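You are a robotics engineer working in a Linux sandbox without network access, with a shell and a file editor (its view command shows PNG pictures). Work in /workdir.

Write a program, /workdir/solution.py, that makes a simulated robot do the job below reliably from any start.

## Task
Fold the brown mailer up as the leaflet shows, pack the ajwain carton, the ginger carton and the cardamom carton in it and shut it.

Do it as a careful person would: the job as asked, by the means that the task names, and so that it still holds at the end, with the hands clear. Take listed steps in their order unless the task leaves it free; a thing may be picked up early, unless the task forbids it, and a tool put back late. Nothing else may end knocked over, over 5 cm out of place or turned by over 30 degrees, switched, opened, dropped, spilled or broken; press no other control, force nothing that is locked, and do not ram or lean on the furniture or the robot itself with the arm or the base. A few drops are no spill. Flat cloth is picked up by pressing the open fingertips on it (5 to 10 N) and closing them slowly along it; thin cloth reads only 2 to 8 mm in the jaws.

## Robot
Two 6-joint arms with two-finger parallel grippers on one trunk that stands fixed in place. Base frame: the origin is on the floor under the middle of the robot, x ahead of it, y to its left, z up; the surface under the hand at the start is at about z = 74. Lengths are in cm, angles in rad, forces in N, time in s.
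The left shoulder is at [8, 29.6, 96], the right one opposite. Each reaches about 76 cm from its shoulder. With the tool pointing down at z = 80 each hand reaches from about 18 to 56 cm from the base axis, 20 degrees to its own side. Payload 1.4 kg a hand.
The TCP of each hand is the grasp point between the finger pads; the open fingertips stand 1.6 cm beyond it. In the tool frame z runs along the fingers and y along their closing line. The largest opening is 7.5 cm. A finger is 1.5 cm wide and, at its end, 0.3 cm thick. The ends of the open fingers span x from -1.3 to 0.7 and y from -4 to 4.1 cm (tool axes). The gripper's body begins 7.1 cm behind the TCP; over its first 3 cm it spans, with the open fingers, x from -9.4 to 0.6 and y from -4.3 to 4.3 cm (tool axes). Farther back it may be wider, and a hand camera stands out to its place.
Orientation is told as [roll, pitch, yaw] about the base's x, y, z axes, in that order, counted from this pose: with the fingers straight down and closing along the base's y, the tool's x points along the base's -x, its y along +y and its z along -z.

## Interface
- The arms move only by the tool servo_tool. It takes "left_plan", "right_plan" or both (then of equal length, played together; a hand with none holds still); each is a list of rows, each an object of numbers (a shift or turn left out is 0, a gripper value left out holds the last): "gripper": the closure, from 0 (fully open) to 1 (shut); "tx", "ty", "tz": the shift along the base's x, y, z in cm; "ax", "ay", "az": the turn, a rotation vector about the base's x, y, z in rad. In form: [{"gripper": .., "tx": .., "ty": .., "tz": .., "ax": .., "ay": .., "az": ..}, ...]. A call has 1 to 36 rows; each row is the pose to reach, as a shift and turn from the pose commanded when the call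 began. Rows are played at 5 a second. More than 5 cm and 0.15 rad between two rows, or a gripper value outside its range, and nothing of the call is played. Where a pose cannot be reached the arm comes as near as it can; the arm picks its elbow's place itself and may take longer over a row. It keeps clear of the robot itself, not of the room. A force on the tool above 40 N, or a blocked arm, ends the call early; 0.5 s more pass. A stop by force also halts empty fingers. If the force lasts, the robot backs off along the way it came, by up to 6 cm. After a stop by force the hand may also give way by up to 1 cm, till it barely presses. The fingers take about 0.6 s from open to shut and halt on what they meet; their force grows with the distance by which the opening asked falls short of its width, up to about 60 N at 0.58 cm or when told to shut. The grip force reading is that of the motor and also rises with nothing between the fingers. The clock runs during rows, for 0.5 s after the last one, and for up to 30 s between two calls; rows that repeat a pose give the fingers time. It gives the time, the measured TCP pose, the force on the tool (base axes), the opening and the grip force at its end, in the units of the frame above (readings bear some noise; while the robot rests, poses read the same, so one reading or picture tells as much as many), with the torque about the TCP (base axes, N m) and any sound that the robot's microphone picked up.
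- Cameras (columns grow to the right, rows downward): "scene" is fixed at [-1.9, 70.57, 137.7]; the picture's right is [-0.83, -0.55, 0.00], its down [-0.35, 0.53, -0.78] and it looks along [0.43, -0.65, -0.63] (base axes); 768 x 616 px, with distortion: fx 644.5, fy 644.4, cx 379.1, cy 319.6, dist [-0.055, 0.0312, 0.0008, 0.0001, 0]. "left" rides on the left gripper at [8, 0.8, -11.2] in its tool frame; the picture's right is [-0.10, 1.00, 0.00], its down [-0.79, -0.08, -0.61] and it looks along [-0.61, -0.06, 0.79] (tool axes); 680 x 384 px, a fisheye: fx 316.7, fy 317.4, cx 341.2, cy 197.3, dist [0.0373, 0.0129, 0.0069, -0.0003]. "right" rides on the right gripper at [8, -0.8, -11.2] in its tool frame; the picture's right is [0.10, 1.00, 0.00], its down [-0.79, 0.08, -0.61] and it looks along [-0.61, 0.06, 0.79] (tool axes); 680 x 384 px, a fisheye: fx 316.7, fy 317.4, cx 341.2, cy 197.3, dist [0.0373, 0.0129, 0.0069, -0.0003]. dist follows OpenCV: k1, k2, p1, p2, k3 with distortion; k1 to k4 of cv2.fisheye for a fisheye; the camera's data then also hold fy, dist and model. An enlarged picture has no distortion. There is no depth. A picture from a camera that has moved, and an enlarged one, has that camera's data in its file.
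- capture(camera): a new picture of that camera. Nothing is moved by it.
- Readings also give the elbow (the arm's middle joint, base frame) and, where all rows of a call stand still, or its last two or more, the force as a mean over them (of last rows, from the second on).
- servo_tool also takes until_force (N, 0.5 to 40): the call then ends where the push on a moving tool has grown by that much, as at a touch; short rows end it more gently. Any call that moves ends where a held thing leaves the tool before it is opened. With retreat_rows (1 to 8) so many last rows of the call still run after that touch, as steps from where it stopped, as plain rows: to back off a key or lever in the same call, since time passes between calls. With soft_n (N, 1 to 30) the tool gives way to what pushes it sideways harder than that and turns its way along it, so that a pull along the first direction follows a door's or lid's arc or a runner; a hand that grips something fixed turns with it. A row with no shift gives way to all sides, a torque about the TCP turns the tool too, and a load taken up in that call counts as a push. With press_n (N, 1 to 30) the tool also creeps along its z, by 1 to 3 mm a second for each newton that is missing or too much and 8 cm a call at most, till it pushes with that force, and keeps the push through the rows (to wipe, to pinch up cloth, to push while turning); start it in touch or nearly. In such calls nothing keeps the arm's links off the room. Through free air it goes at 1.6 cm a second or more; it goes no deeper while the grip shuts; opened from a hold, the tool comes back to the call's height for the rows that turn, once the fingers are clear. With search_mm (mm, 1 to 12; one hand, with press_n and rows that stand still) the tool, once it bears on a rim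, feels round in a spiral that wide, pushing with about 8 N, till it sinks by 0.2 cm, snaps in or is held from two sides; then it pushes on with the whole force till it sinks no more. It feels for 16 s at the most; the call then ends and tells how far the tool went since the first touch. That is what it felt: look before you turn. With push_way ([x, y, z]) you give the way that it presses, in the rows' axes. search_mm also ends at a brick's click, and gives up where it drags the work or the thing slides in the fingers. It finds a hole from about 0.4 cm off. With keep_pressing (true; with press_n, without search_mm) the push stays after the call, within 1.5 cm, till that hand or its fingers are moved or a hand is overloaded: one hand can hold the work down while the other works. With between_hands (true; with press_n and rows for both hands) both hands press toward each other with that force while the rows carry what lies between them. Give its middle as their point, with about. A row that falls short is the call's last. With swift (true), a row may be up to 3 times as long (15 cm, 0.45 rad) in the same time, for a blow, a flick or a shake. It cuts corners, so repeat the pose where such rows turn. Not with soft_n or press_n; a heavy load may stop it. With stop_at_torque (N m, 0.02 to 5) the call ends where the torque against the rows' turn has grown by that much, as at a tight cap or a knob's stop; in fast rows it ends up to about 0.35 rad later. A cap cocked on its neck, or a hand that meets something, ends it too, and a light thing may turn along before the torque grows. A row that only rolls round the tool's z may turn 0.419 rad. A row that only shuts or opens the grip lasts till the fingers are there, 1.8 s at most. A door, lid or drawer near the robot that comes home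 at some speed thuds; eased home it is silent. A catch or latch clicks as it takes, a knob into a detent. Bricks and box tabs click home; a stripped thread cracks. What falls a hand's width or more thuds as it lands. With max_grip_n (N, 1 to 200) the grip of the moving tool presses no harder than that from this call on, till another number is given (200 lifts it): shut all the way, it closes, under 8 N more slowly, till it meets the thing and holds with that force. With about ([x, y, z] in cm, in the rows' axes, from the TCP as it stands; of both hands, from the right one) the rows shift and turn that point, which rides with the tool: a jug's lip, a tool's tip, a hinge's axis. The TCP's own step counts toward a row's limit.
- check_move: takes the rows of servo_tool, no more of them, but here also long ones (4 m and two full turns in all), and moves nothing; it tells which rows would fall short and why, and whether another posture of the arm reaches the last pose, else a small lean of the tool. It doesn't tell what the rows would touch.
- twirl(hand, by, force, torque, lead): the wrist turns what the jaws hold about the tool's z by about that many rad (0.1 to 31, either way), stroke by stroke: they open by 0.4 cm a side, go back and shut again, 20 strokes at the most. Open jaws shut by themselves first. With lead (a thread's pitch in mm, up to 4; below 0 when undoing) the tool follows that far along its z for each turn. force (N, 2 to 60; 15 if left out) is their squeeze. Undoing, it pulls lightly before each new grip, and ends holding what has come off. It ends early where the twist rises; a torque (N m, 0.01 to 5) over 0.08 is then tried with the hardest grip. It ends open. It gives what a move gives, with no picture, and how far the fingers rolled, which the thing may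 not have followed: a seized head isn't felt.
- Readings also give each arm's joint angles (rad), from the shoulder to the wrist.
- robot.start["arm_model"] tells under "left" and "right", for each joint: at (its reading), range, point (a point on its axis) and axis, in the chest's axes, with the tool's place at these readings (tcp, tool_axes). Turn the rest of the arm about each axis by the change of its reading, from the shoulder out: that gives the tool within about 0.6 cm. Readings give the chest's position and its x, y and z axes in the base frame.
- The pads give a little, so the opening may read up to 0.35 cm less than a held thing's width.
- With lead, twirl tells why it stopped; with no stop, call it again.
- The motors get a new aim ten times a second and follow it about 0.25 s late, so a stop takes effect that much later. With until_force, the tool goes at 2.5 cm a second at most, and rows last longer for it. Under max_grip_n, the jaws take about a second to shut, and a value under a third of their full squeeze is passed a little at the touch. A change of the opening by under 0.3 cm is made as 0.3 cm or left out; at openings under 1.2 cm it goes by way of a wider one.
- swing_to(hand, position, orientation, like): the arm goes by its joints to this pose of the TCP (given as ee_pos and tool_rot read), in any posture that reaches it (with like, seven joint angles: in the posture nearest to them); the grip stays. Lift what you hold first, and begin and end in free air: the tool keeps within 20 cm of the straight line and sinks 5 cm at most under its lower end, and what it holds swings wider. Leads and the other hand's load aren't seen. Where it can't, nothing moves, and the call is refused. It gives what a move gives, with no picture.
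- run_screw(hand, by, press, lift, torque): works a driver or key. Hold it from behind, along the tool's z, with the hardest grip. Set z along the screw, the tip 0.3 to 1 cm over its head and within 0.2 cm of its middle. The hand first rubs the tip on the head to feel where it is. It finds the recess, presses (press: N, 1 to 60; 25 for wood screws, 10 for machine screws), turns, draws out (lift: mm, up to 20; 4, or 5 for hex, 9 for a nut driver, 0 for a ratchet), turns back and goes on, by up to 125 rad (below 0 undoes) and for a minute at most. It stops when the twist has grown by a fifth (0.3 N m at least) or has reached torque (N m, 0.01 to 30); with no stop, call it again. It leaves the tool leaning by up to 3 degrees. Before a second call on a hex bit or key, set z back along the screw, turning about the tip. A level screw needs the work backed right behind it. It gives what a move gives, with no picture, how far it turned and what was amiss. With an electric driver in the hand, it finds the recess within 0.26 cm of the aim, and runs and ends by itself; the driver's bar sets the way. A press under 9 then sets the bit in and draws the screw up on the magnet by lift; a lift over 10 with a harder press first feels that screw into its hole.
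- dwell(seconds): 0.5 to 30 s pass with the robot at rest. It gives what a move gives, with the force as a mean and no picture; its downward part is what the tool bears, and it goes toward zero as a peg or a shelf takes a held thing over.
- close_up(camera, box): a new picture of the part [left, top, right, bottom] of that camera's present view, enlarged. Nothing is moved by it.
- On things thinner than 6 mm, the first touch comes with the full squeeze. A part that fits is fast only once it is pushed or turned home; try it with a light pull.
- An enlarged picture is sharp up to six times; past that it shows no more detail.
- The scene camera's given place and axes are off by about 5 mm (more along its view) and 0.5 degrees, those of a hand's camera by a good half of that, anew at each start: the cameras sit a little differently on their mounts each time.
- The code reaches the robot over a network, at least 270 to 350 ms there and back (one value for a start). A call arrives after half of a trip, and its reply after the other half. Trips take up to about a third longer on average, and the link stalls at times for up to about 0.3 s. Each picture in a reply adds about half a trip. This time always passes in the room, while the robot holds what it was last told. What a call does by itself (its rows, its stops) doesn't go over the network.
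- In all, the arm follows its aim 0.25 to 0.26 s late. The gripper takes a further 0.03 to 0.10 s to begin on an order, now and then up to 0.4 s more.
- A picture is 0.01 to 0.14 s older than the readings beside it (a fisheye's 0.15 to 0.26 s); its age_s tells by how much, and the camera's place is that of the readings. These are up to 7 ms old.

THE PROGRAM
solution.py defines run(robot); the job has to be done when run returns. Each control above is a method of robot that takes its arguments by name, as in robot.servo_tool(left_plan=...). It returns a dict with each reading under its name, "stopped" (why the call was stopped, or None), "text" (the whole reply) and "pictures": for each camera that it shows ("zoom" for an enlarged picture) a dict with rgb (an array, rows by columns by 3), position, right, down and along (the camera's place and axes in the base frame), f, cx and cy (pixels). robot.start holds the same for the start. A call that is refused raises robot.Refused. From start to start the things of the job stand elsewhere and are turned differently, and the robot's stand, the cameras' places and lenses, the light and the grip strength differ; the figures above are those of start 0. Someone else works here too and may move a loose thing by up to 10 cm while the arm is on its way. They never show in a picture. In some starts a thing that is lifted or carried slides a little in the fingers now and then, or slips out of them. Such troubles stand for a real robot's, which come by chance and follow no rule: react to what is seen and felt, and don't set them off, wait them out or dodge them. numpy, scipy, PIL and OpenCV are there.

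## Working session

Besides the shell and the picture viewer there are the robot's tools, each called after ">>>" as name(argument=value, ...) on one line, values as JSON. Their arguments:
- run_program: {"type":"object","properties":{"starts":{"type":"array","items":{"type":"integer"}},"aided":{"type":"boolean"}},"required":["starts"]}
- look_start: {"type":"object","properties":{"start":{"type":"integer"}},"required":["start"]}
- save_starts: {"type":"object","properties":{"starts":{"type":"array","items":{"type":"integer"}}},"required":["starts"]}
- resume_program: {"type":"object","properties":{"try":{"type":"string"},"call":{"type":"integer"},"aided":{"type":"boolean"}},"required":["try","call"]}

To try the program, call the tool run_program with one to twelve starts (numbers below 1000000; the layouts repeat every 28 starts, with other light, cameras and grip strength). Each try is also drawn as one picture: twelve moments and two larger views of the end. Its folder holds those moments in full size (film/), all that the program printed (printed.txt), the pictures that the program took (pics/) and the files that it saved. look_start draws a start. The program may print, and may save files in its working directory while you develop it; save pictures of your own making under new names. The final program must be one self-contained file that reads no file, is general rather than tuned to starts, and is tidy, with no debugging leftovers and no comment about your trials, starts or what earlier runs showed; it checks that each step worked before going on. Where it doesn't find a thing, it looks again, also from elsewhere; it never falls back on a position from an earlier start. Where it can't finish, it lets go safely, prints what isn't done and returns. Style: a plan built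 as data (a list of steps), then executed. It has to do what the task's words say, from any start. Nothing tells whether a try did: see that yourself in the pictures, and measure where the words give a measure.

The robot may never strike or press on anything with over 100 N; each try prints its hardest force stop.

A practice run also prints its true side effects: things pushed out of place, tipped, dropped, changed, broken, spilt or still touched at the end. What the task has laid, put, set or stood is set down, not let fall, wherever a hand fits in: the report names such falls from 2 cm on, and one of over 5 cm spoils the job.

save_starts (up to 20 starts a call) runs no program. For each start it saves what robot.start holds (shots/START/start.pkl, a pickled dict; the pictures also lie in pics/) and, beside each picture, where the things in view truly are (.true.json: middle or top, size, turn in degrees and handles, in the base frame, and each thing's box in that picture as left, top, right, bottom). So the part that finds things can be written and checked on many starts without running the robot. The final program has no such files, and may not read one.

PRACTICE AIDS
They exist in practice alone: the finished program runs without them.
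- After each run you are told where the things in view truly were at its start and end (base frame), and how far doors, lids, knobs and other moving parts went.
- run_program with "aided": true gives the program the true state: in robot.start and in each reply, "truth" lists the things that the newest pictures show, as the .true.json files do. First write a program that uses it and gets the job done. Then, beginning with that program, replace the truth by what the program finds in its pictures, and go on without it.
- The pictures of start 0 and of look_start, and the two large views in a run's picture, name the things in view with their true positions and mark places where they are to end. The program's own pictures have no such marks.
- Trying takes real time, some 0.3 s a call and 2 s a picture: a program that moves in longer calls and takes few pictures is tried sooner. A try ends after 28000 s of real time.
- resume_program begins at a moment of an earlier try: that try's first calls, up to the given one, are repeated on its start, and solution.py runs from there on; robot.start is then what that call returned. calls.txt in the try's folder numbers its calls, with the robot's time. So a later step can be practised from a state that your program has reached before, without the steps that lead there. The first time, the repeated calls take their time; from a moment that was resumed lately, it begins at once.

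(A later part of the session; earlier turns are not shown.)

```bash
cd /workdir && sed -n 1,340p src/job.py
```

```text
# ---- The job ----
class Frame:
    """Axes to work in; they may be a mirror image, so that one motion serves both sides."""
    def __init__(self, origin, *axes):
        self.origin, self.A = origin, np.column_stack(axes)

    def p(self, *a): return self.origin + self.A @ vec(*a)
    def d(self, *a): return self.A @ vec(*a)
    def of(self, p): return (p - self.origin) @ self.A
    def tool(self, z, x): return tool(self.d(*z), self.d(*x))

    def way(self, p, R, gap=None, f=(0, 0, 0), off=TIP): return Way(self.p(*p), R, gap, self.d(*f), off)


def crease(box, name, toward=(-1, 0, 0)):
    """The frame of a crease: out along the unfolded panel, along the crease, and the way the panel folds."""
    parent, at, way, _ = PANELS[name]
    R = box.panels()[0][NAMES.index(parent)]
    out = R @ vec(*way, 0)
    along = np.cross(R[:, 2], out)
    return Frame(box.point(parent, *at), out, along * np.sign(along @ toward), R[:, 2])


def stance(hand, inward=0, forward=0, yaw=0):
    """Fingers down, then pointing inward and forward by these angles; yaw swings the camera to the hand's own side."""
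    s = SIDE[hand]
    return tool((tand(forward), -s * tand(inward), -1), (-cosd(yaw), s * sind(yaw), 0))


def pad(R, side, gap, x=0.0):
    """The end of the pad that lies toward side, in the tool frame."""
    return TIP + (x, np.sign(R[:, 1] @ side) * gap / 2, 0)


# Tool poses for the survey: ahead of and beside the blank, height, and the stance.
SURVEY = [(-4, 24, 22, 0, 0, 0), (-4, 14, 20, 10, 0, 70), (4, 20, 13, 0, -10, 100), (0, 0, 12, 25, -8, 85),
          (6, 16, 10, 35, 0, 25), (-7, 14, 9, 50, 20, 10), (-6, 3, 14, 0, 15, 0), (-2, 8, 16, 15, 20, -30)]
# Tool places and stances from which the hands search the table.
SWEEP = [(41, 24, 4, 0, 85), (31, 33, 0, 0, 0), (36, 30, 0, 0, -55), (28, 32, 0, -20, 20), (40, 36, 0, 10, 40)]
HOME = 40, 0, -90            # where the box is folded, its front toward the robot; farther on if the table begins late
LEAN = 17                    # the tool's lean toward the robot that fits it between the box's walls
SHORT_OF = 1.0               # how far short of its middle a carton is taken, so that the gripper clears the lid


class Hands:
    """Moves that serve all parts of the job."""
    def __init__(self, robot):
        self.bot = Bot(robot)
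        self.arm = self.bot.arm
        self.box, self.home, self.cartons, self.views, self.load = None, vec(*HOME), {}, [], None

    def go(self, hand, *ways, **options): self.bot.move({hand: list(ways)}, **options)

    def wait(self, seconds): self.bot.robot.dwell(seconds=seconds)

    def post(self, hand, ahead=0):
        """Where a hand waits, and looks at the mailer."""
        return self.eased(hand, Way((self.home[0] + 1 + ahead, 24 * SIDE[hand], TABLE + 19), stance(hand, 4, 0, 85), GAPE))

    def perch(self, hand):
        """From where a hand sees the raised lid."""
        return Way((self.home[0] - 1, 19 * SIDE[hand], TABLE + 31), stance(hand, 14, 10, 85), GAPE)

    def side(self, hand):
        """The box's axes as seen from this hand's side: outward, toward the lid, and up."""
        R = spin(self.box['yaw'])
        return Frame(self.box.origin, -SIDE[hand] * R[:, 0], R[:, 1], UP)

    def park(self, hands=HANDS): self.bot.move({h: [Way((34, 36 * SIDE[h], TABLE + 22), stance(h, yaw=30), GAPE)] for h in hands})

    def eased(self, hand, way):
        """The waypoint, with the tool leaning away from the shoulder as far as the arm needs to reach it."""
        axis = unit(np.cross(way.p - (6, 30 * SIDE[hand], 0), UP))
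        for lean in range(0, 50, 4):
            leaning = way.but(R=turn(axis * np.radians(lean)) @ way.R)
            if self.arm[hand].reaches(leaning): return leaning
        return way

    def settle(self, hand, way, within=0.15, rounds=3):
        """Brings the tool to the waypoint, making up for what the readings say it falls short."""
        arm, extra = self.arm[hand], np.zeros(3)
        for _ in range(rounds):
            miss = way.p - arm.tip()
            if norm(miss) < within: break
            extra += 0.8 * miss
            self.go(hand, way.but(extra), hold=1)

    def squeeze(self, hand, way, force, width):
        """Shuts the jaws with this force; says whether they came to about this width."""
        for _ in range(4):
            self.go(hand, way, hold=4, max_grip_n=force)
            if self.arm[hand].width < width + 0.15: break
        trace(self, f'squeezed {self.arm[hand].width}')
        return abs(self.arm[hand].width - width) < 0.5

    def withdraw(self):
        """Each hand lets go, backs out along its fingers, and goes aside on the robot's side of the work."""
        for hand, arm in self.arm.items():
            try:
                if self.load and self.load[0] == hand: self.put_back()
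                p, R = arm.pose()
                free = Way(p + R @ TIP, R, min(arm.width + 1, GAPE))
                self.go(hand, free, hold=2, max_grip_n=200)
                if SIDE[hand] * p[1] > 20 and p[2] > TABLE + 15: continue
                back = free.but(UP * 2 - R[:, 2] * 7)
                high = Way((31, back.p[1], max(back.p[2], TABLE + 18)), stance(hand, 10, 0, 20))
                self.go(hand, *[w for w in (back, high) if arm.reaches(w)], high.but(p=vec(32, 28 * SIDE[hand], TABLE + 20)))
            except Trouble as why:
                print(f'The {hand} hand did not get clear: {why}')


class Eyes(Hands):
    """Finds the mailer and the cartons, and each arm's true kinematics."""
    def survey(self):
        """Finds the blank, and shows it to both hand cameras from many sides."""
        start = self.bot.robot.start['pictures']
        self.park()
        before = self.bot.photo('scene')
        first = [self.bot.photo(h) for h in HANDS]
        box, score = spot_blank([before] + first + [View(start['scene'])] * (self.box is None))
        if score < 0.5: raise Trouble('the blank is not in view')
        self.box = box = fit([before], box, dict(x=3, y=3, yaw=6), reaches=(24, 12, 6, 3))[0]
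        middle, views = box.point('base', 0, 4), []
        for hand in HANDS:
            s, arm = SIDE[hand], self.arm[hand]
            for ahead, beside, height, *angles in SURVEY:
                p = np.clip(middle[0] + ahead, 32, 48), s * np.clip(s * middle[1] + beside, -2, 32), TABLE + height
                way = Way(p, stance(hand, *angles), GAPE)
                if arm.reaches(way):
                    self.go(hand, way, hold=1)
                    views.append(self.bot.photo(hand))
            self.park()
        after = self.bot.photo('scene')
        gain, loss = likeness([after], box) - likeness([before], box)
        log('  survey', gain, loss, likeness([before], box))
        if loss - gain > 0.04 * likeness([before], box)[0]: raise Trouble('the blank was moved during the survey')
        self.box = self.calibrate(views, box)
        self.home[0] = np.clip(table_edge(after) + 8.5, HOME[0], HOME[0] + 4)
        for name in CARTONS:
            found = find_carton(after, name)
            if found is not None: self.cartons[name] = found

    def calibrate(self, views, box):
        """Fits each arm's kinematics and camera mount, and the blank's pose, so that all views of the blank agree."""
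        seen = []
        for v in views:
            _, (shift,), (edges,), solution = fit([v], box, {}, play=(2.0, 0.08), reaches=(40, 30, 20, 12, 8, 4, 3))
            scale = np.repeat((2.0, 0.08), 3)
            spread = np.linalg.inv(solution.jac.T @ solution.jac) * np.outer(scale, scale) + np.diag(np.repeat((0.08, 0.003), 3) ** 2)
            if edges.found.sum() > 60: seen.append((v, v.moved(shift), np.linalg.cholesky(np.linalg.inv(spread)).T))
        prior = np.r_[.02, .02, .02, .06, .03, .04, 1.2, .5, .3, .006, .015, .005, .3, .3, .3, .005, .005, .005]
        scale = np.r_[1.0, 1.0, 0.8, prior, prior]

        def misses(y):
            x = y * scale
            Q, out = spin(x[2]), []
            part = dict(zip(HANDS, x[3:].reshape(2, -1)))
            chain = {h: self.arm[h].told.adjusted(part[h]) for h in HANDS}
            for v, fitted, weight in seen:
                at, axes = v.placed(chain[v.hand].fk(v.q), part[v.hand][12:])
                at = Q.T @ (at - box.origin - (*x[:2], 0)) + box.origin
                m = weight @ np.r_[at - fitted.at, rotvec((axes @ Q).T @ fitted.axes)]
                out.append(m / (1 + (m @ m) / 30) ** 0.25)
            return np.r_[np.concatenate(out), y]
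        solution = least_squares(misses, np.zeros(len(scale)), max_nfev=30)
        x = solution.x * scale
        log('  calib', np.round(norm(solution.fun[:-len(scale)].reshape(-1, 6), axis=1)).astype(int))
        for h, part in zip(HANDS, x[3:].reshape(2, -1)):
            arm = self.arm[h]
            arm.true, arm.mount = arm.told.adjusted(part), part[12:]
            p, R = arm.true.fk(arm.goal)
            arm.aim = Way(p + R @ TIP, R, arm.aim.gap)
        return box.changed(dict(x=x[0], y=x[1], yaw=x[2]))

    def look(self, expected=()):
        """Both hands look at the mailer, for its pose and its creases; some should now stand as expected."""
        views, expected = [], dict(expected)
        ears = [name.split()[:2] for name in expected if name.endswith('ear') and len(expected) == 1]
        rounds = [{h: self.perch(h) for h in HANDS}] * ('lid' in expected)
        rounds += [{h: self.post(h, 11 if wall == 'front' else -10)} for h, wall in ears]
        for places in rounds + [{h: self.post(h) for h in HANDS}]:
            self.bot.move({h: [way] for h, way in places.items()}, hold=1)
            views += map(self.bot.photo, places)
        keep(self, views, expected)
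        self.views, self.box = views, assess(views, self.box.but(expected), list(expected))
        card, table = likeness(views, self.box)
        report(self, card, table)
        if card < 4000 or table > 0.15 * card: raise Trouble('the mailer does not look as it should')

    def spot(self, name):
        """Where a carton lies, roughly: from the scene camera, or else as the hands sweep the table."""
        def views():
            yield self.bot.photo('scene')
            for x, y, *angles in SWEEP:
                self.bot.move({h: [Way((x, y * SIDE[h], TABLE + 21), stance(h, *angles), GAPE)] for h in HANDS}, hold=1)
                yield from map(self.bot.photo, HANDS)
        for view in views():
            found = find_carton(view, name)
            if found is not None: return found
        raise Trouble(f'the {name} carton is not in view')


class Packer(Eyes):
    """Handles the cartons."""
    @staticmethod
    def hand_for(pose): return 'left' if pose[1] > 0 else 'right'

    @staticmethod
    def lying(way): return vec(*way.p[:2], atand(way.R[1, 0], way.R[0, 0]))

    def grips(self, hand, pose, leans=(LEAN, 8, 0, -8, -16, 26, 35)):
        """The ways in which the open jaws can stand round a carton that lies on the table."""
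        along = spin(pose[2])[:, 0]
        along *= np.sign(along[:2] @ (pose[:2] - (6, 30 * SIDE[hand])))
        for lean in leans:
            for d in (along, -along):
                way = Way(vec(*pose[:2], TABLE + 0.25 + abs(lean) / 80) - SHORT_OF * d, tool(tand(lean) * d - UP, -d), GAPE)
                if all(self.arm[hand].reaches(way.but(UP * z), 0.1) for z in (0, 7)): yield way

    def astride(self, hand, name, *leans):
        """The first of these that the robot can get to, with a little room to spare; or None."""
        for way in self.grips(hand, self.cartons[name], *leans):
            if self.bot.allows(hand, way.but(UP * 3.5), way.but((-0.7, 0, -0.3)), way.but((-0.7, 0, 3.5))): return way

    def seek(self, name):
        """Finds a carton from close by, from several sides if need be; returns the hand that saw it."""
        for again in (False, True):
            if again or name not in self.cartons: self.cartons[name] = self.spot(name)
            pose = self.cartons[name]
            if self.box['front'] > 60 and self.in_box(pose): raise Trouble(f'the {name} carton lies amiss in the box')
            hand = self.hand_for(pose)
            turns = [grip.R for grip in self.grips(hand, pose, [LEAN])][:1] + [stance(hand, yaw=yaw) for yaw in (70, 0, 110, -60)]
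            for R in turns:
                ways = (Way(vec(*pose[:2], TABLE + z) + unit(R[:, 0] * (1, 1, 0)) * back, R, GAPE)
                        for back, z in ((7, 7), (2, 9), (15, 10), (24, 12)))
                paths = ((self.eased(hand, way.but(UP * 4)), way) for way in ways if self.arm[hand].reaches(way))
                path = next((path for path in paths if self.bot.allows(hand, *path, path[1].but((-1, 0, 0)))), None)
                if not path: continue
                self.go(hand, *path, hold=1)
                found = find_carton(self.bot.photo(hand), name)
                report_carton(self, name, found)
                if found is not None:
                    self.cartons[name] = found
                    return hand if norm(found[:2] - pose[:2]) < 4 else self.seek(name)
        raise Trouble(f'the {name} carton is not to be made out')

    def draw_in(self, hand, name):
        """A fingertip on top of a carton that the jaws cannot get at draws it to where they can."""
        pose = self.cartons[name]
        top = vec(*pose[:2], TABLE + CARTONS[name][2] + 0.2)
        pull = unit(vec(42, np.clip(abs(pose[1]), 30, 44) * SIDE[hand], top[2]) - top)
        above = (self.eased(hand, Way(top + UP * 6, stance(hand, 0, *angles), 0)) for angles in ((0, 0), (-10, 85), (-25, 85), (-25, -70)))
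        way = next((w.but(p=top) for w in above if self.bot.allows(hand, w, w.but(p=top - (0.5, 0, 1.5)), w.but(p=top + 7 * pull))), None)
        if not way: raise Trouble(f'the {name} carton is out of reach')
        self.go(hand, way.but(UP * 6), way.but(UP * 1.5))
        self.go(hand, way, way.but(f=-6 * UP), way.but(f=2.5 * pull - 6 * UP), way.but(7 * pull, f=2.5 * pull - 6 * UP), step=1.2, hold=1)
        self.go(hand, way.but(7 * pull), way.but(7 * pull + 6 * UP))
        pose[:2] += 7 * pull[:2]

    def in_jaws(self, hand, name, bottom):
        """Where the held carton is, from the fingertips; None if the camera cannot make it out."""
        if abs(self.arm[hand].width - CARTONS[name][1]) > 0.5: raise Trouble(f'the {name} carton is not in the jaws')
        tip = self.arm[hand].tip()
        found = find_carton(self.bot.photo(hand), name, tip[2] - bottom)
        log('  in jaws', None if found is None else np.r_[found[:2] - tip[:2], found[2]], self.arm[hand].width)
        return None if found is None else vec(*found[:2] - tip[:2], 0) @ self.arm[hand].pose()[1]

    def pick(self, hand, name, way):
        """Takes a carton gently and lifts it a little; returns the fingertips' height over its bottom, and its place in the jaws."""
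        self.go(hand, way.but(UP * 3.5))
        self.settle(hand, way.but(UP * 3.5), rounds=1)
        self.go(hand, way, step=1.5, hold=1)
        self.settle(hand, way, 0.25, 1)
        held = self.squeeze(hand, self.arm[hand].aim.but(gap=0), 8, CARTONS[name][1] - 0.05)
        bottom = self.arm[hand].tip()[2] - TABLE
        if not held or bottom > 1.2: raise Trouble(f'the jaws missed the {name} carton')
        self.load = hand, name, way
        self.go(hand, way.but(UP * 2, gap=0), step=1.5, hold=1, carrying=True)
        return bottom, self.in_jaws(hand, name, bottom)

    def put(self, hand, name, way, room):
        """Sets the held carton down at the waypoint, opens the jaws by so much, and rises."""
        self.go(hand, way.but(UP * 2.5, gap=0), step=2, hold=1, carrying=True)
        self.settle(hand, way.but(UP * 2.5, gap=0), rounds=2)
        way = self.arm[hand].aim.but(UP * -2.5)
        self.go(hand, way.but(f=-1.0 * UP), step=0.8, hold=2)
        trace(self, 'put')
        self.load, way = None, way.but(gap=CARTONS[name][1] + room)
        self.go(hand, way, hold=3, max_grip_n=200)
        self.go(hand, way.but(UP * 3), step=1.5)

    def put_back(self):
        """A carton that is still in the jaws goes back to where it was taken."""
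        (hand, name, way), self.load = self.load, None
        if abs(self.arm[hand].width - CARTONS[name][1]) > 0.5: return
        aim = self.arm[hand].aim
        if abs(aim.p[1] - self.box['y']) < 16: self.leave_box(hand)
        self.go(hand, way.but(UP * 5, gap=0), step=2.5, carrying=True)
        self.put(hand, name, way, 2)

    def free_spots(self, hand, name):
        """Places at this hand's side, best first: on bare table, clear of the folding and of the other cartons."""
        self.go(hand, Way((33, 42 * SIDE[hand], TABLE + 20), stance(hand, 0, -8, 0), GAPE), hold=1)
        views = [self.bot.photo(camera) for camera in (hand, 'scene')]
        patch = np.stack(np.meshgrid(np.arange(-5.5, 6), np.arange(-4, 5), [TABLE]), -1).reshape(-1, 3)
        others = [pose for other, pose in self.cartons.items() if other != name]

        def cost(spot):
            bare = np.any([is_table(v.colour(v.pixel(patch + (*spot, 0)))) for v in views], 0).mean()
            crowd = sum(max(0, 12 - norm(pose[:2] - spot)) for pose in others)
            return 30 * (1 - bare) + 4 * crowd + abs(abs(spot[1]) - 46) + abs(spot[0] - 38) / 4
        return sorted(((x, y * SIDE[hand]) for x in range(36, 56, 2) for y in (43, 46, 49)), key=cost)

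    def clear(self, name):
        """Sets a carton aside, unless it lies clear of the folding and ready to be taken; returns the hand and the grip for it."""
        for _ in range(6):
            hand = self.seek(name)
            pose = self.cartons[name]
            way = (abs(pose[1]) > 41.5 or norm(pose[:2] - self.home[:2]) > 42) and self.astride(hand, name, [LEAN])
            if way: return hand, way
            if not self.astride(hand, name):
                self.draw_in(hand, name)
                continue
            spots = self.free_spots(hand, name)
            way = self.seek(name) == hand and self.astride(hand, name)
            if not way: continue
            up = way.but(UP * 3.5, gap=0)
            out = self.eased(hand, up.but((np.clip(33 - up.p[0], 0, 12), 0, 0)))
            ends = (Way((*spot, TABLE + 4), spin(a - self.lying(way)[2]) @ way.R, 0)
                    for spot in spots for a in (180, 135, 225, 90, 270, 45, -45, 0))
            there = next((w for w in ends if self.arm[hand].reaches(w, 0.1) and any(self.grips(hand, self.lying(w), [LEAN]))
                          and self.bot.allows(hand, up, out, w, w.but(UP * -4))), None)
            if not there: break
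            bottom, _ = self.pick(hand, name, way)
            self.go(hand, up, out, there, step=2.5, carrying=True)
            self.put(hand, name, there.but(UP * (bottom - 4)), 2)
            self.cartons[name] = self.lying(there)
        raise Trouble(f'the {name} carton does not get to a free place')
```

```bash
cd /workdir && cat > solution.py <<'EOF'
import numpy as np
def run(robot):
    T = {}
    for c in ('left', 'right', 'scene'):
        for t in robot.capture(camera=c).get('truth', []): T[t['name']] = t
    m = T['brown mailer']; a = np.radians(m['yaw'])
    R = np.array([[np.cos(a), -np.sin(a), 0], [np.sin(a), np.cos(a), 0], [0, 0, 1]])
    print(m)
    for n, t in T.items():
        if 'carton' in n: print(n, np.round((np.array(t['centre']) - m['centre']) @ R, 2), t['yaw'] - m['yaw'], t['tilt'])
        elif 'now' in t: print(n, t['now'])
EOF
```

```text
(no output)
```

>>> resume_program(try="106_start139", call=555, aided=true)

```text
start 139: the program ran to its end; ended at 1233 s after 3 calls; force stops 0; side effects: none; picture: runs/107_start139/film.png
truly, at the start (base frame, cm): brown mailer middle [41.3, -10.1, 74.1], turned -107.0 degrees; ajwain carton middle [37.7, 19.1, 74.8], turned -127.0 degrees; brown mailer inside top [41.7, -10.2, 74.3], turned -107.0 degrees; ginger carton middle [43.3, 34.1, 74.8], turned 73.0 degrees; cardamom carton middle [43.8, -39.5, 74.8], turned 81.0 degrees; brown mailer left front ear middle [36.0, 4.1, 74.1], turned to -0.0 degrees (shut 90.0, open 0.0); brown mailer left wall top middle [46.3, 6.7, 74.1], turned to 0.0 degrees (shut 90.0, open 0.0); brown mailer left outer wall middle [45.2, 2.9, 74.1], turned to -0.0 degrees (shut 90.0, open 0.0); brown mailer left inner wall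 middle [47.4, 10.4, 74.1], turned to 0.0 degrees (shut 90.0, open 0.0); brown mailer right front ear middle [29.1, -19.0, 74.1], turned to -0.0 degrees (shut 90.0, open 0.0); brown mailer front wall middle [32.4, -7.4, 74.1], turned to -0.0 degrees (shut 90.0, open 0.0); brown mailer right outer wall middle [37.5, -23.0, 74.1], turned to -0.0 degrees (shut 90.0, open 0.0); brown mailer right wall top middle [36.3, -26.8, 74.1], turned to 0.0 degrees (shut 90.0, open 0.0); brown mailer right inner wall middle [35.2, -30.6, 74.1], turned to 0.0 degrees (shut 90.0, open 0.0); brown mailer left back ear middle [53.5, -1.2, 74.1], turned to 0.0 degrees (shut 90.0, open 0.0); brown mailer right back ear middle [46.7, -24.2, 74.1], turned to 0.0 degrees (shut 90.0, open 0.0)
truly, at the end (base frame, cm): brown mailer middle [40.9, -0.1, 74.1], turned -91.0 degrees; ajwain carton middle [41.3, -6.4, 75.1], turned -180.0 degrees; brown mailer inside top [41.3, -0.2, 74.3], turned -91.0 degrees; ginger carton middle [41.4, 4.9, 75.1], turned -3.0 degrees; cardamom carton middle [40.6, -0.7, 75.1], turned 179.0 degrees; brown mailer right lid wing middle [44.5, -8.9, 87.2], turned to 90.8 degrees (shut 90.0, open 0.0); brown mailer left lid wing middle [44.9, 8.4, 87.2], turned to 91.4 degrees (shut 90.0, open 0.0); brown mailer right wall top middle [40.7, -9.7, 81.5], turned to 90.4 degrees (shut 90.0, open 0.0); brown mailer left wall top middle [41.2, 9.4, 81.5], turned to 89.9 degrees (shut 90.0, open 0.0); brown mailer right outer wall middle [40.7, -10.0, 77.8], turned to 89.6 degrees (shut 90.0, open 0.0); brown mailer right inner wall middle [40.7, -9.3, 77.9], turned to 89.1 degrees (shut 90.0, open 0.0); brown mailer right front ear middle [37.6, -9.6, 77.7], turned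 to 89.5 degrees (shut 90.0, open 0.0); brown mailer left outer wall middle [41.2, 9.7, 77.8], turned to 89.6 degrees (shut 90.0, open 0.0); brown mailer left front ear middle [38.0, 9.4, 77.7], turned to 89.5 degrees (shut 90.0, open 0.0); brown mailer left inner wall middle [41.2, 9.0, 77.9], turned to 89.5 degrees (shut 90.0, open 0.0); brown mailer tuck flap middle [45.7, -0.3, 94.6], turned to 55.0 degrees (shut 90.0, open 0.0)
truly, parts that move: brown mailer left front ear turns from 90 (shut) to 0 (open) degrees: -0 at the start, -52.2 to 153.9 on the way, 89.5 at the end; brown mailer left wall top turns from 90 (shut) to 0 (open) degrees: 0 at the start, 0 to 96.3 on the way, 89.9 at the end; brown mailer left outer wall turns from 90 (shut) to 0 (open) degrees: -0 at the start, -0 to 90.3 on the way, 89.6 at the end; brown mailer left inner wall turns from 90 (shut) to 0 (open) degrees: 0 at the start, 0 to 105.2 on the way, 89.5 at the end; brown mailer right front ear turns from 90 (shut) to 0 (open) degrees: -0 at the start, -52.2 to 155.9 on the way, 89.5 at the end; brown mailer front wall turns from 90 (shut) to 0 (open) degrees: -0 at the start, -0 to 153.4 on the way, 89.7 at the end; brown mailer right outer wall turns from 90 (shut) to 0 (open) degrees: -0 at the start, -0 to 90.3 on the way, 89.6 at the end; brown mailer right wall top turns from 90 (shut) to 0 (open) degrees: 0 at the start, 0 to 99.3 on the way, 90.4 at the end
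{'name': 'brown mailer', 'centre': [40.9, -0.1, 74.1], 'size': [19.6, 11.3, 0.3], 'yaw': -91.0, 'tilt': 0, 'foot_top_z': [74.0, 74.3]}
ajwain carton [6.29 0.51 1.  ] -89.0 0
ginger carton [-5.01  0.41  1.  ] 88.0 0
cardamom carton [ 0.61 -0.29  1.  ] 270.0 0
brown mailer right lid wing 90.8
brown mailer left lid wing 91.4
brown mailer right wall top 90.4
brown mailer left wall top 89.9
brown mailer right outer wall 89.6
brown mailer right inner wall 89.1
brown mailer right back ear 89.5
brown mailer right front ear 89.5
brown mailer left outer wall 89.6
brown mailer left front ear 89.5
brown mailer left inner wall 89.5
brown mailer tuck flap 55.0
```

```bash
cd /workdir && cp tmp/final_a.py solution.py; f=$(grep -l "def close_up" runs/*/solution.py | tail -1); echo $f; grep -A22 "def close_up" $f; grep -l "def close_up" runs/*/solution.py | head -1; for d in runs/10[0-5]_*; do echo -n "$(basename $d): "; awk '/^\[22\]/{p=1} /^\[2[34]\] fold/{p=0} p' $d/log.txt 2>/dev/null | grep -o "\(ajw\|gin\|car\)([^)]*)" | tr '\n' ' '; echo; done
```

```text
runs/104_start53/solution.py
    def close_up(self, hand):
        """A finger goes down along the side wall, and pushes the carton next to it out of the way of the lid's wing."""
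        S, arm = self.side(hand), self.arm[hand]
        R = S.tool((0, tand(LEAN), -1), (0, -1, 0))
        way = lambda u, z, gap=4: S.way((u, -1.2, z), R, gap, off=pad(R, S.d(-1, 0, 0), gap))
        self.go(hand, self.doorway(hand, 4)[0], way(8.1, 10.5).but(S.d(0, -3, 1)), way(8.1, 9.5), way(8.1, 3.3), hold=1)
        self.go(hand, way(9.35, 3.3), step=0.5, hold=1)
        self.go(hand, way(9.35, 1.1), step=0.6, hold=2)
        trace(self, 'put')
        down = arm.tip()[2] < TABLE + 1.7
        if down: self.go(hand, *[way(9.35 - d / 2, 1.1, 4 + d) for d in (0.4, 0.8, 1.2, 1.6)], hold=3)
        trace(self, 'put')
        self.go(hand, arm.aim.but(UP * 2.5), step=1.2)
        self.leave_box(hand)
        trace(self, 'put')
        if not down: raise Trouble(f'the finger did not get down along the {hand} wall')


class Folder(Packer):
    """Folds the mailer."""
    def drag(self, goal, spots, posture):
        """Two fingertips press on the card at their spots, and take the box to the goal."""
        by = {k: goal[k] - self.box[k] for k in ('x', 'y', 'yaw')}
runs/103_start32/solution.py
100_start21: car(0.0,0.4,1.1,0) ajw(5.7,0.7,1.1,4) car(0.0,0.4,1.1,1) 
101_start29: ajw(5.5,0.3,1.1,-1) car(0.2,0.8,1.1,-1) ajw(5.8,0.4,1.1,1) gin(-5.6,0.2,1.1,1) car(0.1,1.0,1.1,-2) 
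101_start31: car(0.2,0.1,1.1,0) 
101_start32: car(0.0,0.5,1.1,0 tilt1) ajw(5.4,0.3,1.1,2) gin(-6.1,0.1,1.1,0) car(-0.1,0.5,1.1,0) 
101_start34: 
101_start36: car(0.2,0.2,1.1,0) ajw(6.1,0.7,1.1,5) gin(-5.6,0.2,1.1,-1) car(0.2,0.1,1.1,0) 
101_start37: car(0.3,0.0,1.1,1) ajw(5.8,1.0,1.1,5) gin(-5.6,0.5,1.1,-2) 
101_start41: car(0.2,-0.1,1.1,-2 tilt1) ajw(5.5,0.2,1.1,2) car(0.1,0,1.1,-1) 
101_start44: car(0,0.3,1.1,-2) 
101_start47: car(0.3,0,1.1,-1) ajw(5.8,0.3,1.1,3) 
101_start54: car(0.1,0.2,1.1,0) ajw(5.6,0.6,1.1,3) car(-0.1,0.3,1.1,0) 
102_start41: 
103_start32: car(0.0,0.6,1.1,-1) car(0.0,0.6,1.1,0) 
103_start34: car(0.1,0.2,1.1,1) ajw(5.7,0.4,1.1,4) car(0.1,0.2,1.1,0) gin(-6.0,0.5,1.1,-1) car(0.0,0.2,1.1,0) ajw(5.7,0.3,1.1,4) gin(-5.9,0.4,1.1,-1) car(0.0,0.1,1.1,1) ajw(5.7,0.4,1.1,4) car(0.1,0.1,1.1,1) 
103_start36: car(0.4,0.0,1.1,0) car(0.3,0.1,1.1,0) ajw(5.9,0.3,1.1,1) car(0.3,0.1,1.1,-1) 
103_start41: car(0.1,0.3,1.1,0) ajw(5.6,0.4,1.1,1) car(0.2,0.2,1.1,1) ajw(5.5,0.3,1.1,1) gin(-5.8,0.4,1.1,0) car(0.1,0.1,1.1,1) ajw(5.6,0.3,1.1,1) gin(-5.7,0.4,1.1,0) car(0.2,0.2,1.1,1) gin(-5.7,0.5,1.1,0) car(0.1,0.2,1.1,1) 
103_start58: car(0.1,0.4,1.1,0 tilt1) car(0.0,0.4,1.1,0) ajw(5.6,0.7,1.1,2) gin(-5.6,0.6,1.1,0) car(0.1,0.4,1.1,1) gin(-5.7,0.6,1.1,0) gin(-5.6,0.6,1.1,0) ajw(5.5,0.7,1.1,2) gin(-5.7,0.6,1.1,0) ajw(5.5,0.6,1.1,2) gin(-5.7,0.5,1.1,0) car(0.0,0.3,1.1,1) ajw(5.5,0.6,1.1,1) gin(-5.6,0.7,1.1,-1) car(0.1,0.4,1.1,0) ajw(5.5,0.5,1.1,1) gin(-5.7,0.6,1.1,-1) car(0.1,0.3,1.1,0) car(0.1,0.4,1.1,0) car(0.0,0.4,1.1,0) 
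103_start63: car(-0.2,0.5,1.1,0) car(0,0.4,1.1,2) ajw(5.5,0.6,1.1,3) ajw(5.5,0.5,1.1,2) gin(-5.8,0.9,1.1,-5) car(-0.1,0.4,1.1,1) ajw(5.4,0.8,1.1,4) gin(-6.2,0.8,1.1,-4) car(-0.3,0.4,1.1,3) ajw(5.5,1.0,1.1,4) gin(-6.2,0.8,1.1,-3) car(-0.3,0.5,1.1,4) 
103_start76: car(-0.1,0.4,1.1,0) ajw(5.7,0.5,1.1,1) gin(-5.7,0.8,1.1,-3) car(0.0,0.4,1.1,0) ajw(5.3,0.5,1.1,1) car(-0.1,0.4,1.1,0) ajw(5.2,0.6,1.1,1) gin(-5.7,0.9,1.1,-2) 
103_start78: car(-0.1,0.2,1.2,-2 tilt2) car(-0.1,0.1,1.1,-2) ajw(5.7,0.4,1.1,2) gin(-5.8,0.6,1.1,-4) car(-0.2,0.1,1.1,-2) car(-0.1,0.1,1.1,-2) gin(-5.7,0.6,1.1,-4) 
104_start28: car(0.3,0.1,1.1,0 tilt1) ajw(5.8,0.9,1.1,4) gin(-5.6,0.7,1.1,-2) car(0.3,0.1,1.1,0) car(0.3,0,1.1,0) ajw(5.9,0.9,1.1,4) gin(-5.5,0.7,1.1,-2) car(0.4,0,1.1,0) ajw(5.8,1.0,1.1,3) car(0.3,0.1,1.1,0) ajw(5.5,1.1,1.1,1) car(0.4,0.1,1.1,0) 
104_start30: car(0.1,0.2,1.2,0 tilt2) car(0.1,0.2,1.1,0) ajw(5.8,0.6,1.1,4) gin(-5.4,0.8,1.1,-5) car(0.2,0.2,1.1,0) ajw(5.8,0.5,1.1,3) gin(-5.2,0.9,1.1,-4) car(0.1,0.2,1.1,-1) ajw(5.7,0.5,1.1,3) gin(-5.3,0.8,1.1,-4) car(0,0.2,1.1,-1) ajw(5.5,0.5,1.1,2) gin(-5.3,0.9,1.1,-4) car(0.1,0.2,1.1,-1) 
104_start33: car(0.1,0.5,1.1,0) car(0,0.5,1.1,0) gin(-5.9,0.7,1.1,-4) car(0.0,0.6,1.1,0) ajw(5.6,0.3,1.1,1) gin(-5.3,0.8,1.1,0) ajw(5.5,0.3,1.1,1) gin(-5.4,0.8,1.1,-1) car(0.1,0.6,1.1,0) ajw(5.3,0.4,1.1,0) gin(-5.4,0.9,1.1,-1) car(0,0.6,1.1,0) 
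104_start38: car(0.2,0.3,1.1,0) ajw(5.9,0.6,1.1,4) car(0.2,0.4,1.1,0) ajw(5.9,0.5,1.1,4) gin(-5.7,-0.3,1.1,0) car(0.2,0.3,1.1,0) gin(-5.5,-0.2,1.1,1) ajw(5.8,0.6,1.1,4) gin(-5.5,-0.3,1.1,2) ajw(5.4,0.7,1.1,1) gin(-5.4,-0.2,1.1,2) 
104_start39: car(0.1,0.2,1.1,0 tilt1) car(0.1,0.2,1.1,0) ajw(5.6,0.7,1.1,2) gin(-5.9,0.3,1.1,-1) car(0.0,0.2,1.1,0) gin(-5.4,0.4,1.1,1) ajw(5.6,0.7,1.1,3) gin(-5.5,0.4,1.1,2) car(0.0,0.2,1.1,1) ajw(5.4,0.8,1.1,2) 
104_start40: car(0.1,0.2,1.1,0) ajw(5.8,0.5,1.1,1) ajw(5.7,0.5,1.1,1) gin(-5.5,0.7,1.1,-2) ajw(5.8,0.5,1.1,2) gin(-5.5,0.6,1.1,-1) ajw(5.4,0.6,1.1,0) 
104_start42: car(0.2,0.2,1.1,1) ajw(6.1,0.8,1.1,4) gin(-5.3,0.8,1.1,-5) car(0.3,0.1,1.1,1) gin(-5.2,0.8,1.1,-4) gin(-5.2,0.7,1.1,-4) car(0.3,0.2,1.1,1) ajw(6.1,0.9,1.1,4) gin(-5.3,0.8,1.1,-4) car(0.2,0.2,1.1,1) ajw(6.1,0.8,1.1,4) gin(-5.3,0.9,1.1,-4) car(0.2,0.2,1.1,0) gin(-5.4,0.8,1.1,-4) car(0.2,0.2,1.1,1) gin(-5.3,0.8,1.1,-4) ajw(6.2,0.9,1.1,4) car(0.3,0.2,1.1,1) ajw(6.1,0.8,1.1,4) gin(-5.4,0.8,1.1,-4) car(0.2,0.2,1.1,1) 
104_start43: 
104_start45: 
104_start46: car(-0.1,0.7,1.1,0) gin(-5.7,0.7,1.1,-5) car(0,0.7,1.1,0) ajw(5.7,0.6,1.1,3) gin(-5.5,0.8,1.1,-4) car(-0.2,0.7,1.1,-1) car(-0.2,0.7,1.1,0) ajw(5.3,0.7,1.1,1) gin(-5.4,0.8,1.1,-4) car(-0.1,0.7,1.1,0) 
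104_start49: 
104_start53: gin(-5.3,0.2,1.1,-2) car(0.4,0.0,1.1,1) gin(-5.4,0.2,1.1,-2) gin(-5.2,0.2,1.1,-1) ajw(6.1,0.5,1.1,4) gin(-5.2,0.3,1.1,-1) car(0.4,0,1.1,0) ajw(6.2,0.5,1.1,5) gin(-5.2,0.3,1.1,0) car(0.4,0.0,1.1,1) ajw(6.1,0.5,1.1,4) gin(-5.3,0.4,1.1,-1) car(0.4,0,1.1,0) gin(-5.3,0.3,1.1,0) car(0.4,0.0,1.1,1) ajw(6.2,0.5,1.1,5) ajw(6.2,0.5,1.1,4) gin(-5.4,0.3,1.1,0) car(0.3,0.0,1.1,1) car(0.4,0.0,1.1,1) 
105_start63: 
```

```bash
cd /workdir && sed -n 1,330p src/vision.py
```

```text
# ---- Seeing ----
# The outline of the open jaws in the tool frame, as the hand's camera sees them.
JAWS = np.insert(rim(both([(2.2, -6.4), (3.5, 1.7), (4.3, 1.7), (4.7, -1.5), (6.5, -5), (6.5, -10.5)]), 0.3)[0], 0, 0.6, 1)


class View:
    """A picture with its camera's pose: `at` is its place, the rows of `axes` are right, down and along."""
    def __init__(self, picture, arm=None):
        self.lens = {k: picture.get(k) for k in ('f', 'fy', 'cx', 'cy', 'dist', 'model')}
        self.rgb = np.asarray(picture['rgb'])
        self.kinds = solid(is_card(self.rgb)), is_table(self.rgb)
        self.at, self.axes = vec(*picture['position']), np.array([picture[k] for k in ('right', 'down', 'along')], float)
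        if arm:
            p, R = arm.reading
            jaws = cv2.fillPoly(np.zeros(self.rgb.shape[:2], 'u1'), [self.pixel(JAWS @ R.T + p).astype('i4')], 1)
            self.kinds = [kind & (jaws == 0) for kind in self.kinds]
            self.hand, self.q, self.seat = arm.name, arm.q, ((self.at - p) @ R, self.axes @ R)
            self.at, self.axes = self.placed(arm.pose(), arm.mount)

    def placed(self, pose, mount):
        p, R = pose
        return p + R @ (self.seat[0] + mount[:3]), self.seat[1] @ (R @ turn(mount[3:])).T

    def moved(self, x):
        v = copy.copy(self)
        v.at, v.axes = self.at + x[:3], self.axes @ turn(x[3:]).T
        return v

    def pixel(self, P):
        x, y, z = np.moveaxis((P - self.at) @ self.axes.T, -1, 0)
        c = self.lens
        if c['model'] == 'fisheye':
            r = np.hypot(x, y) + 1e-9
            t = np.arctan2(r, z)
            g = t * np.polyval([*c['dist'][3::-1], 1], t * t) / r
        else:
            z = np.maximum(z, 0.8 * np.hypot(x, y) + 1e-9)
            g = np.polyval([c['dist'][1], c['dist'][0], 1], (x * x + y * y) / z ** 2) / z
        return np.stack([x * g * c['f'] + c['cx'], y * g * (c['fy'] or c['f']) + c['cy']], -1)

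    def colour(self, pixels):
        xy = np.array(pixels, 'f4', ndmin=3)
        out = cv2.remap(self.rgb, xy[..., 0], xy[..., 1], cv2.INTER_LINEAR).astype('f4')
        return out.reshape(pixels.shape[:-1] + (3,))


def chroma(rgb):
    """Red over blue, and green over the two, in logarithms."""
    r, g, b = np.moveaxis(np.log(rgb + 4.0), -1, 0)
    return r - b, g - (r + b) / 2


def is_card(rgb):
    warm, green = chroma(rgb)
    return (warm > 0.27) & (warm < 1.0) & (green > -0.02) & (green < 0.2)


def is_table(rgb):
    warm, green = chroma(rgb)
    return (warm < -0.12) & (warm > -0.75) & (np.abs(green) < 0.12)


def solid(mask):
    """The mask without its specks."""
    return cv2.morphologyEx(mask.view('u1'), cv2.MORPH_OPEN, np.ones((3, 3))).view(bool)


CELL = 0.5
GRID = np.stack(np.meshgrid(np.arange(0, 105, CELL), np.arange(-72, 72, CELL), [TABLE], indexing='ij'), -1)[:, :, 0]


def table_edge(view):
    """How far ahead of the robot the table begins."""
    strip = GRID[:, np.abs(GRID[0, :, 1]) < 45]
    return strip[np.argmax(is_table(view.colour(view.pixel(strip))).mean(1) > 0.15), 0, 0]


def spot_blank(views):
    """The best match of the flat blank's shape with the table as seen from above: a Box, and its score."""
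    seen = 0
    for v in views:
        rgb = v.colour(v.pixel(GRID))
        seen = seen + (is_card(rgb) * 1.0 - is_table(rgb)).astype('f4')
    seen, best, half = np.clip(seen, -1, 1), (-np.inf, None), 72
    for yaw in range(0, 360, 4):
        shape = np.zeros((2 * half + 1,) * 2, 'u1')
        for *_, outline in PANELS.values():
            cv2.fillPoly(shape, [np.rint((np.array(outline) @ spin(yaw)[:2, :2].T)[:, ::-1] / CELL + half).astype('i4')], 1)
        kernel = 2.0 * shape - cv2.dilate(shape, np.ones((15, 15)))
        score = cv2.filter2D(seen, -1, kernel.astype('f4'), borderType=cv2.BORDER_CONSTANT)[:140] / np.abs(kernel).sum()
        i = np.unravel_index(score.argmax(), score.shape)
        if score[i] > best[0]: best = score[i], Box(*GRID[i][:2], wrap(yaw))
    return best[::-1]


class Outline:
    """The edges of the mailer that a view shows: points on its panels, and their normals in the picture."""
    def __init__(self, view, shift, box):
        self.view, view, T = view, view.moved(shift), box.panels()
        R, t = T[0][RIM.panel], T[1][RIM.panel]
        to_world = lambda local: np.einsum('nij,nj->ni', R, local) + t
        eye = np.einsum('nji,nj->ni', R, view.at - t) - RIM.point
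        local = RIM.point + np.outer(((eye * RIM.normal).sum(1) > 0) != (eye[:, 2] > 0), UP * CARD)
        P = to_world(local)
        at = view.pixel(P)
        along = view.pixel(to_world(local + np.cross(UP, RIM.normal) * 0.1)) - at
        normal = along[:, ::-1] * (1, -1) / (norm(along, axis=1)[:, None] + 1e-9)
        middle = RIM.point + UP * CARD / 2 - RIM.normal * 0.15
        sign = np.sign(((at - view.pixel(to_world(middle))) * normal).sum(1))[:, None]
        out = np.cross(P - view.at, np.einsum('nij,nj->ni', R, np.cross(UP, RIM.normal)))
        out *= (np.sign((out * (P - to_world(middle))).sum(1)) / (norm(out, axis=1) + 1e-9))[:, None]
        gap = box.depth(view.at, P + out * 0.5) - norm(P - view.at, axis=1)
        shown = box.depth(view.at, P, RIM.panel) > norm(P - view.at, axis=1) - 0.1
        seen = shown & (gap > 2.0) & (at > 4).all(1) & (at < vec(*view.rgb.shape[1::-1]) - 5).all(1)
        self.panel, self.local = RIM.panel[seen], local[seen]
        self.at, self.normal, self.free = at[seen], (normal * sign)[seen], np.isinf(gap[seen])

    def search(self, reach):
        """Looks along each normal for the step from card to table."""
        if not len(self.at):
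            self.found, self.target = np.zeros(0, bool), self.at
            return
        t = np.arange(-reach - 3, reach + 3.01, 0.5)
        rgb = self.view.colour(self.at[:, None] + self.normal[:, None] * t[:, None])
        warm, t = rgb[..., 0] - rgb[..., 2], t[6:-6]
        step = np.maximum(warm[:, 5:-7] - warm[:, 7:-5], 0) * is_card(rgb[:, :-12]) * is_table(rgb[:, 12:])
        liked = step * np.exp(-(t / reach) ** 2) * self.free[:, None]
        step = step * (np.abs(t - t[liked.argmax(1), None]) <= 1.5) + 1e-9
        self.found = liked.max(1) > 2
        self.target = self.at + self.normal * ((step @ t) / step.sum(1))[:, None]

    def misses(self, T, shift):
        i = self.found
        P = np.einsum('nij,nj->ni', T[0][self.panel[i]], self.local[i]) + T[1][self.panel[i]]
        return ((self.view.moved(shift).pixel(P) - self.target[i]) * self.normal[i]).sum(1)


def fit(views, box, loose, play=(0.15, 0.005), reaches=(12, 8, 5, 3)):
    """Fits the box's values named in loose, {name: how far it may be off}, to the edges in the views.
    Each camera may give by play (cm, rad). Returns the box, the cameras' shifts, the edges and the solution."""
    names, n = list(loose), len(loose)
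    scale = np.r_[list(loose.values()), np.tile(np.repeat(play, 3), len(views))]
    x = np.zeros(len(scale))
    split = lambda x: (box.changed(dict(zip(names, x[:n] * scale[:n]))), (x * scale)[n:].reshape(-1, 6))
    for reach in reaches:
        now, shifts = split(x)
        edges = [Outline(v, s, now) for v, s in zip(views, shifts)]
        for e in edges: e.search(reach)

        def misses(x):
            now, shifts = split(x)
            T = now.panels()
            m = np.concatenate([e.misses(T, s) for e, s in zip(edges, shifts)])
            soft = 0.3 + reach / 6
            return np.r_[np.sign(m) * np.sqrt(np.log1p((m / soft) ** 2)), x]
        solution = least_squares(misses, x, max_nfev=8)
        x = solution.x
    return *split(x), edges, solution


def silhouette(view, box):
    """The mailer's shape in the picture."""
    T = box.panels()
    P = np.einsum('nij,nj->ni', T[0][RIM.panel], RIM.point + RIM.normal * 0.05 + UP * CARD / 2) + T[1][RIM.panel]
    pixels, shape = np.rint(view.pixel(P) * 8).astype('i4'), np.zeros(view.rgb.shape[:2], 'u1')
    for i in range(len(NAMES)): cv2.fillPoly(shape, [pixels[RIM.panel == i]], 1, shift=3)
    return shape.view(bool)


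def likeness(views, box):
    """The pixels of card, and the pixels of table, that the box would cover."""
    shapes = [silhouette(v, box) for v in views]
    return vec(*(sum(np.count_nonzero(s & v.kinds[k]) for v, s in zip(views, shapes)) for k in (0, 1)))


def likeliest(views, boxes):
    return max(boxes, key=lambda box: likeness(views, box) @ (1, -1))


def locate(views, box):
    """The box's pose: near the given one, or else wherever within 12 cm its shape suits best."""
    refine = lambda guess: fit(views, guess, dict(x=2, y=2, yaw=5), reaches=(20, 12, 6))[0]
    box = refine(box)
    card, table = likeness(views, box)
    if table < 0.03 * card: return box
    far = box
    for step, count, swing in ((4, 3, (0,)), (2, 1, (-30, -20, -10, 0, 10, 20, 30)), (1, 1, (-5, 0, 5))):
        shifts = step * np.arange(-count, count + 1)
        far = likeliest(views, [far.changed(dict(x=x, y=y, yaw=a)) for x in shifts for y in shifts for a in swing])
    return likeliest(views, [box, refine(far)])


def bends(box, name, sweep):
    """The ways that a crease might stand: anyhow, or near its angle. A side may be straight, curled, or stand in the box."""
    if not sweep: return [{name: box[name] + d} for d in (-16, -12, -8, -4, -2, 2, 4, 8, 12, 16)]
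    if not name.endswith('outer'): return [{name: a} for a in range(-75 * name.endswith(('ear', 'lid', 'wing')), 125, 5)]
    curled = [(a, *curl) for a in range(20, 75, 5) for curl in ((24, 2), (45, 5), (45, 66))]
    shapes = [(a, 2, 2) for a in range(0, 70, 5)] + curled + [(90, 70, 110)]
    return [{name.replace('outer', part): a for part, a in zip(('outer', 'top', 'inner'), shape)} for shape in shapes]


def assess(views, box, changed):
    """The box as the views show it. The creases named may stand anyhow; those bent before may have given a little."""
    fixed = [name for hand in HANDS if box[f'{hand} outer'] > 80 for name in NAMES
             if name.startswith(hand) and 'wing' not in name or name in ('front', 'back') and box[f'{hand} top'] > 85]
    free = [name for name in NAMES[1:]
            if name in changed or box[name] and name not in fixed and not name.endswith(('top', 'inner', 'lid', 'tuck'))]
    box, guess = locate(views, box), box
    for first in (True, False):
        for name in sorted(free, key=lambda name: first and not name.endswith('ear')):
            options = [box] + [box.but(bend) for bend in bends(box, name, first and name in changed)]
            box = max(options, key=lambda b: likeness(views, b) @ (1, -1) - 4 * abs(b[name] - guess[name]) - 100 * (b != box))
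        box = fit(views, box, {**dict.fromkeys(free, 3), 'x': 1, 'y': 1, 'yaw': 2}, reaches=(8, 5, 3))[0]
    return box


# ---- The cartons: length, width, height, the way their colour lies in chroma, and from where on it is not the table's or card's ----
CARTONS = {'ajwain': (8.5, 5.0, 1.7, (1, 0), 1.05), 'ginger': (8.0, 4.8, 1.7, (-1, 0), 0.1), 'cardamom': (7.5, 4.5, 1.6, (0, 2.5), 0.25)}
LABEL = 0.87, 0.44           # share of a carton's top that its pale label takes


def find_carton(view, name, z=TABLE):
    """The x, y and yaw of a carton whose bottom is at height z, or None."""
    length, width, height, hue, least = CARTONS[name]
    colour = lambda P: view.colour(view.pixel(P + UP * (z + height - TABLE)))
    table = np.median(chroma(view.rgb[view.kinds[1]]), 1) if view.kinds[1].sum() > 500 else vec(-0.4, 0.03)
    rgb = colour(GRID)
    tint = np.stack(chroma(rgb), -1)
    score = np.clip((tint - table) @ hue - least, 0, 0.3) * (tint[..., 1] > -0.04) * (rgb.max(2) > 25)
    density = cv2.blur(score, (11, 11))
    a, b = length * LABEL[0] / 2, width * LABEL[1] / 2
    points, normals = rim([(a, b), (-a, b), (-a, -b), (a, -b)], 0.4)
    ends = normals[:, 0] != 0
    ring = lambda at, yaw, out: at + np.exp(1j * np.radians(yaw)) * ((points + out * normals) @ (1, 1j))
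    patch = np.stack(np.meshgrid(*[np.arange(-9, 9.01, 0.1)] * 2, [0.0]), -1)[:, :, 0]
    for _ in range(4):
        i = np.unravel_index(density.argmax(), density.shape)
        if density[i] < 0.01: break
        density[norm(GRID - GRID[i], axis=2) < 6] = 0
        near = cv2.GaussianBlur(colour(GRID[i] + patch), (0, 0), 0.7)
        pale = np.log(near.min(2) + 8)
        pick = lambda image, w: cv2.remap(image, *[(10 * np.atleast_2d(c) + 90).astype('f4') for c in (w.real, w.imag)], cv2.INTER_LINEAR)
        steps = lambda at, yaw: pick(pale, ring(at, yaw, -0.17)) - pick(pale, ring(at, yaw, 0.17))
        at, yaw = 0j, 0.0
        for span, count, swing, turns in ((3.3, 23, 90, 37), (0.4, 9, 6, 9), (0.1, 9, 1.5, 9)):
            x, y, t = (g.reshape(-1, 1) for g in np.meshgrid(*[np.linspace(-span, span, count)] * 2, np.linspace(-swing, swing, turns)))
            best = np.tanh(steps(at + x + 1j * y, yaw + t) / (0.1 if span > 1 else 0.5)).sum(1).argmax()
            at, yaw = at + x[best, 0] + 1j * y[best, 0], yaw + t[best, 0]
        sharp = steps(at, yaw)[0] > 0.03
        border, label = (np.median(chroma(pick(near, ring(at, yaw, out)[~ends])[0]), 1) for out in (0.8, -0.25))
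        hues = {other: (border - label) @ size[3] for other, size in CARTONS.items()}
        if sharp.mean() > 0.85 and sharp[ends].mean() > 0.6 and hues[name] > 0.15 and hues[name] == max(hues.values()):
            return vec(GRID[i][0] + at.real, GRID[i][1] + at.imag, wrap(yaw, 180))
```

```bash
cd /workdir && ls *.py *.sh tmp/*.py | tr '\n' ' '; echo; grep -l "look.*pkl" *.py tmp/*.py | head; echo; f=$(grep -l "look.*pkl" *.py tmp/*.py | head -1); head -30 $f; awk '/^\[22\]/{p=1} /^\[24\]/{p=0} p' runs/104_start42/log.txt | cut -c1-220 | head -30
```

```text
dry.py dryall.sh fin.py last.sh lg.sh mk.py mk.sh sm.sh solution.py st.sh tmp/all.py tmp/cal1.py tmp/cal2.py tmp/car.py tmp/col.py tmp/col2.py tmp/ed.py tmp/edge.py tmp/ev.py tmp/final_a.py tmp/fitk.py tmp/fr.py tmp/g.py tmp/geo.py tmp/job_old.py tmp/lay.py tmp/lk.py tmp/mont.py tmp/mz.py tmp/o.py tmp/o2.py tmp/ortho.py tmp/ov.py tmp/ov2.py tmp/pk.py tmp/r.py tmp/r1.py tmp/r45.py tmp/rows8.py tmp/t.py tmp/t1.py tmp/t2.py tmp/t3.py tmp/t4.py tmp/t5.py tmp/t6.py tmp/t7.py tmp/t8.py 
tmp/all.py
tmp/ev.py
tmp/lk.py
tmp/ov.py
tmp/ov2.py
tmp/t2.py
tmp/t4.py
tmp/t5.py
tmp/t6.py

# all.py out runs.. : re-assess every saved look with expectations; prints errors by crease
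import sys,glob; sys.path.insert(0,'tmp')
from ov import *
E={}
for f in sorted(f for r in sys.argv[2:] for f in glob.glob(f'runs/{r}*/look*.pkl')):
    d=pickle.load(open(f,'rb'))
    if not d['true'] or not d['expected']: continue
    d,vs=load(f); b=assess(vs,mk(d['box']).but(d['expected']),list(d['expected'])); c,t=likeness(vs,b)
    for k in d['expected']: E.setdefault((k.replace('left ','').replace('right ',''),round(d['expected'][k],-1)),[]).append((round(b[k]-d['true'][k]),round(b[k]),f[5:-4].replace('_start',':').replace('/look',' ')))
    E.setdefault(('leak',0),[]).append((round(100*t/c),int(c),f[5:-4]))
with open(sys.argv[1],'w') as o:
  for k,v in E.items():
    e=np.array([x[0] for x in v]); v.sort()
    print(k,len(v),f'{e.mean():.1f}+-{e.std():.1f}',v[:2],v[-2:],file=o)
[22] pack the cardamom carton call 461 t=1008
   TEXT every row is in reach
  saw cardamom [ 38.6 -45.6   0. ] err -0.3,-0.1,0
   TEXT every row is in reach
  squeezed 4.42 |r 45.8,-2.0,0.6 P0,0,-1
  in jaws [0.9 0.1 0.8] 4.42
  in jaws [ 0.8  0.1 -0.4] 4.42
  put car(0.2,0.2,1.1,1) |r 0,-1.1,1.2 P-0,1,-2
  look22 41.0,0.1,-91 leak2.6 err 0.0,0,-0.1
  end M0,0 y0
[23] push the cartons off the left wall call 484 t=1044
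  put M-0.1,0 y0 ajw(6.1,0.8,1.1,4) gin(-5.3,0.8,1.1,-5) car(0.3,0.1,1.1,1) |l -9.3,-1.2,1.1 P-0,-0,0
  put gin(-5.2,0.8,1.1,-4) |l -8.7,-1.3,1.0 P-0,-0,1
  put |l -22.0,-4.4,10.7 P-0,-0,2
  look23 41.1,0.1,-92 leak2.7 err 0.1,-0.1,-0.3
  end M-0.1,-0.1 y0
```

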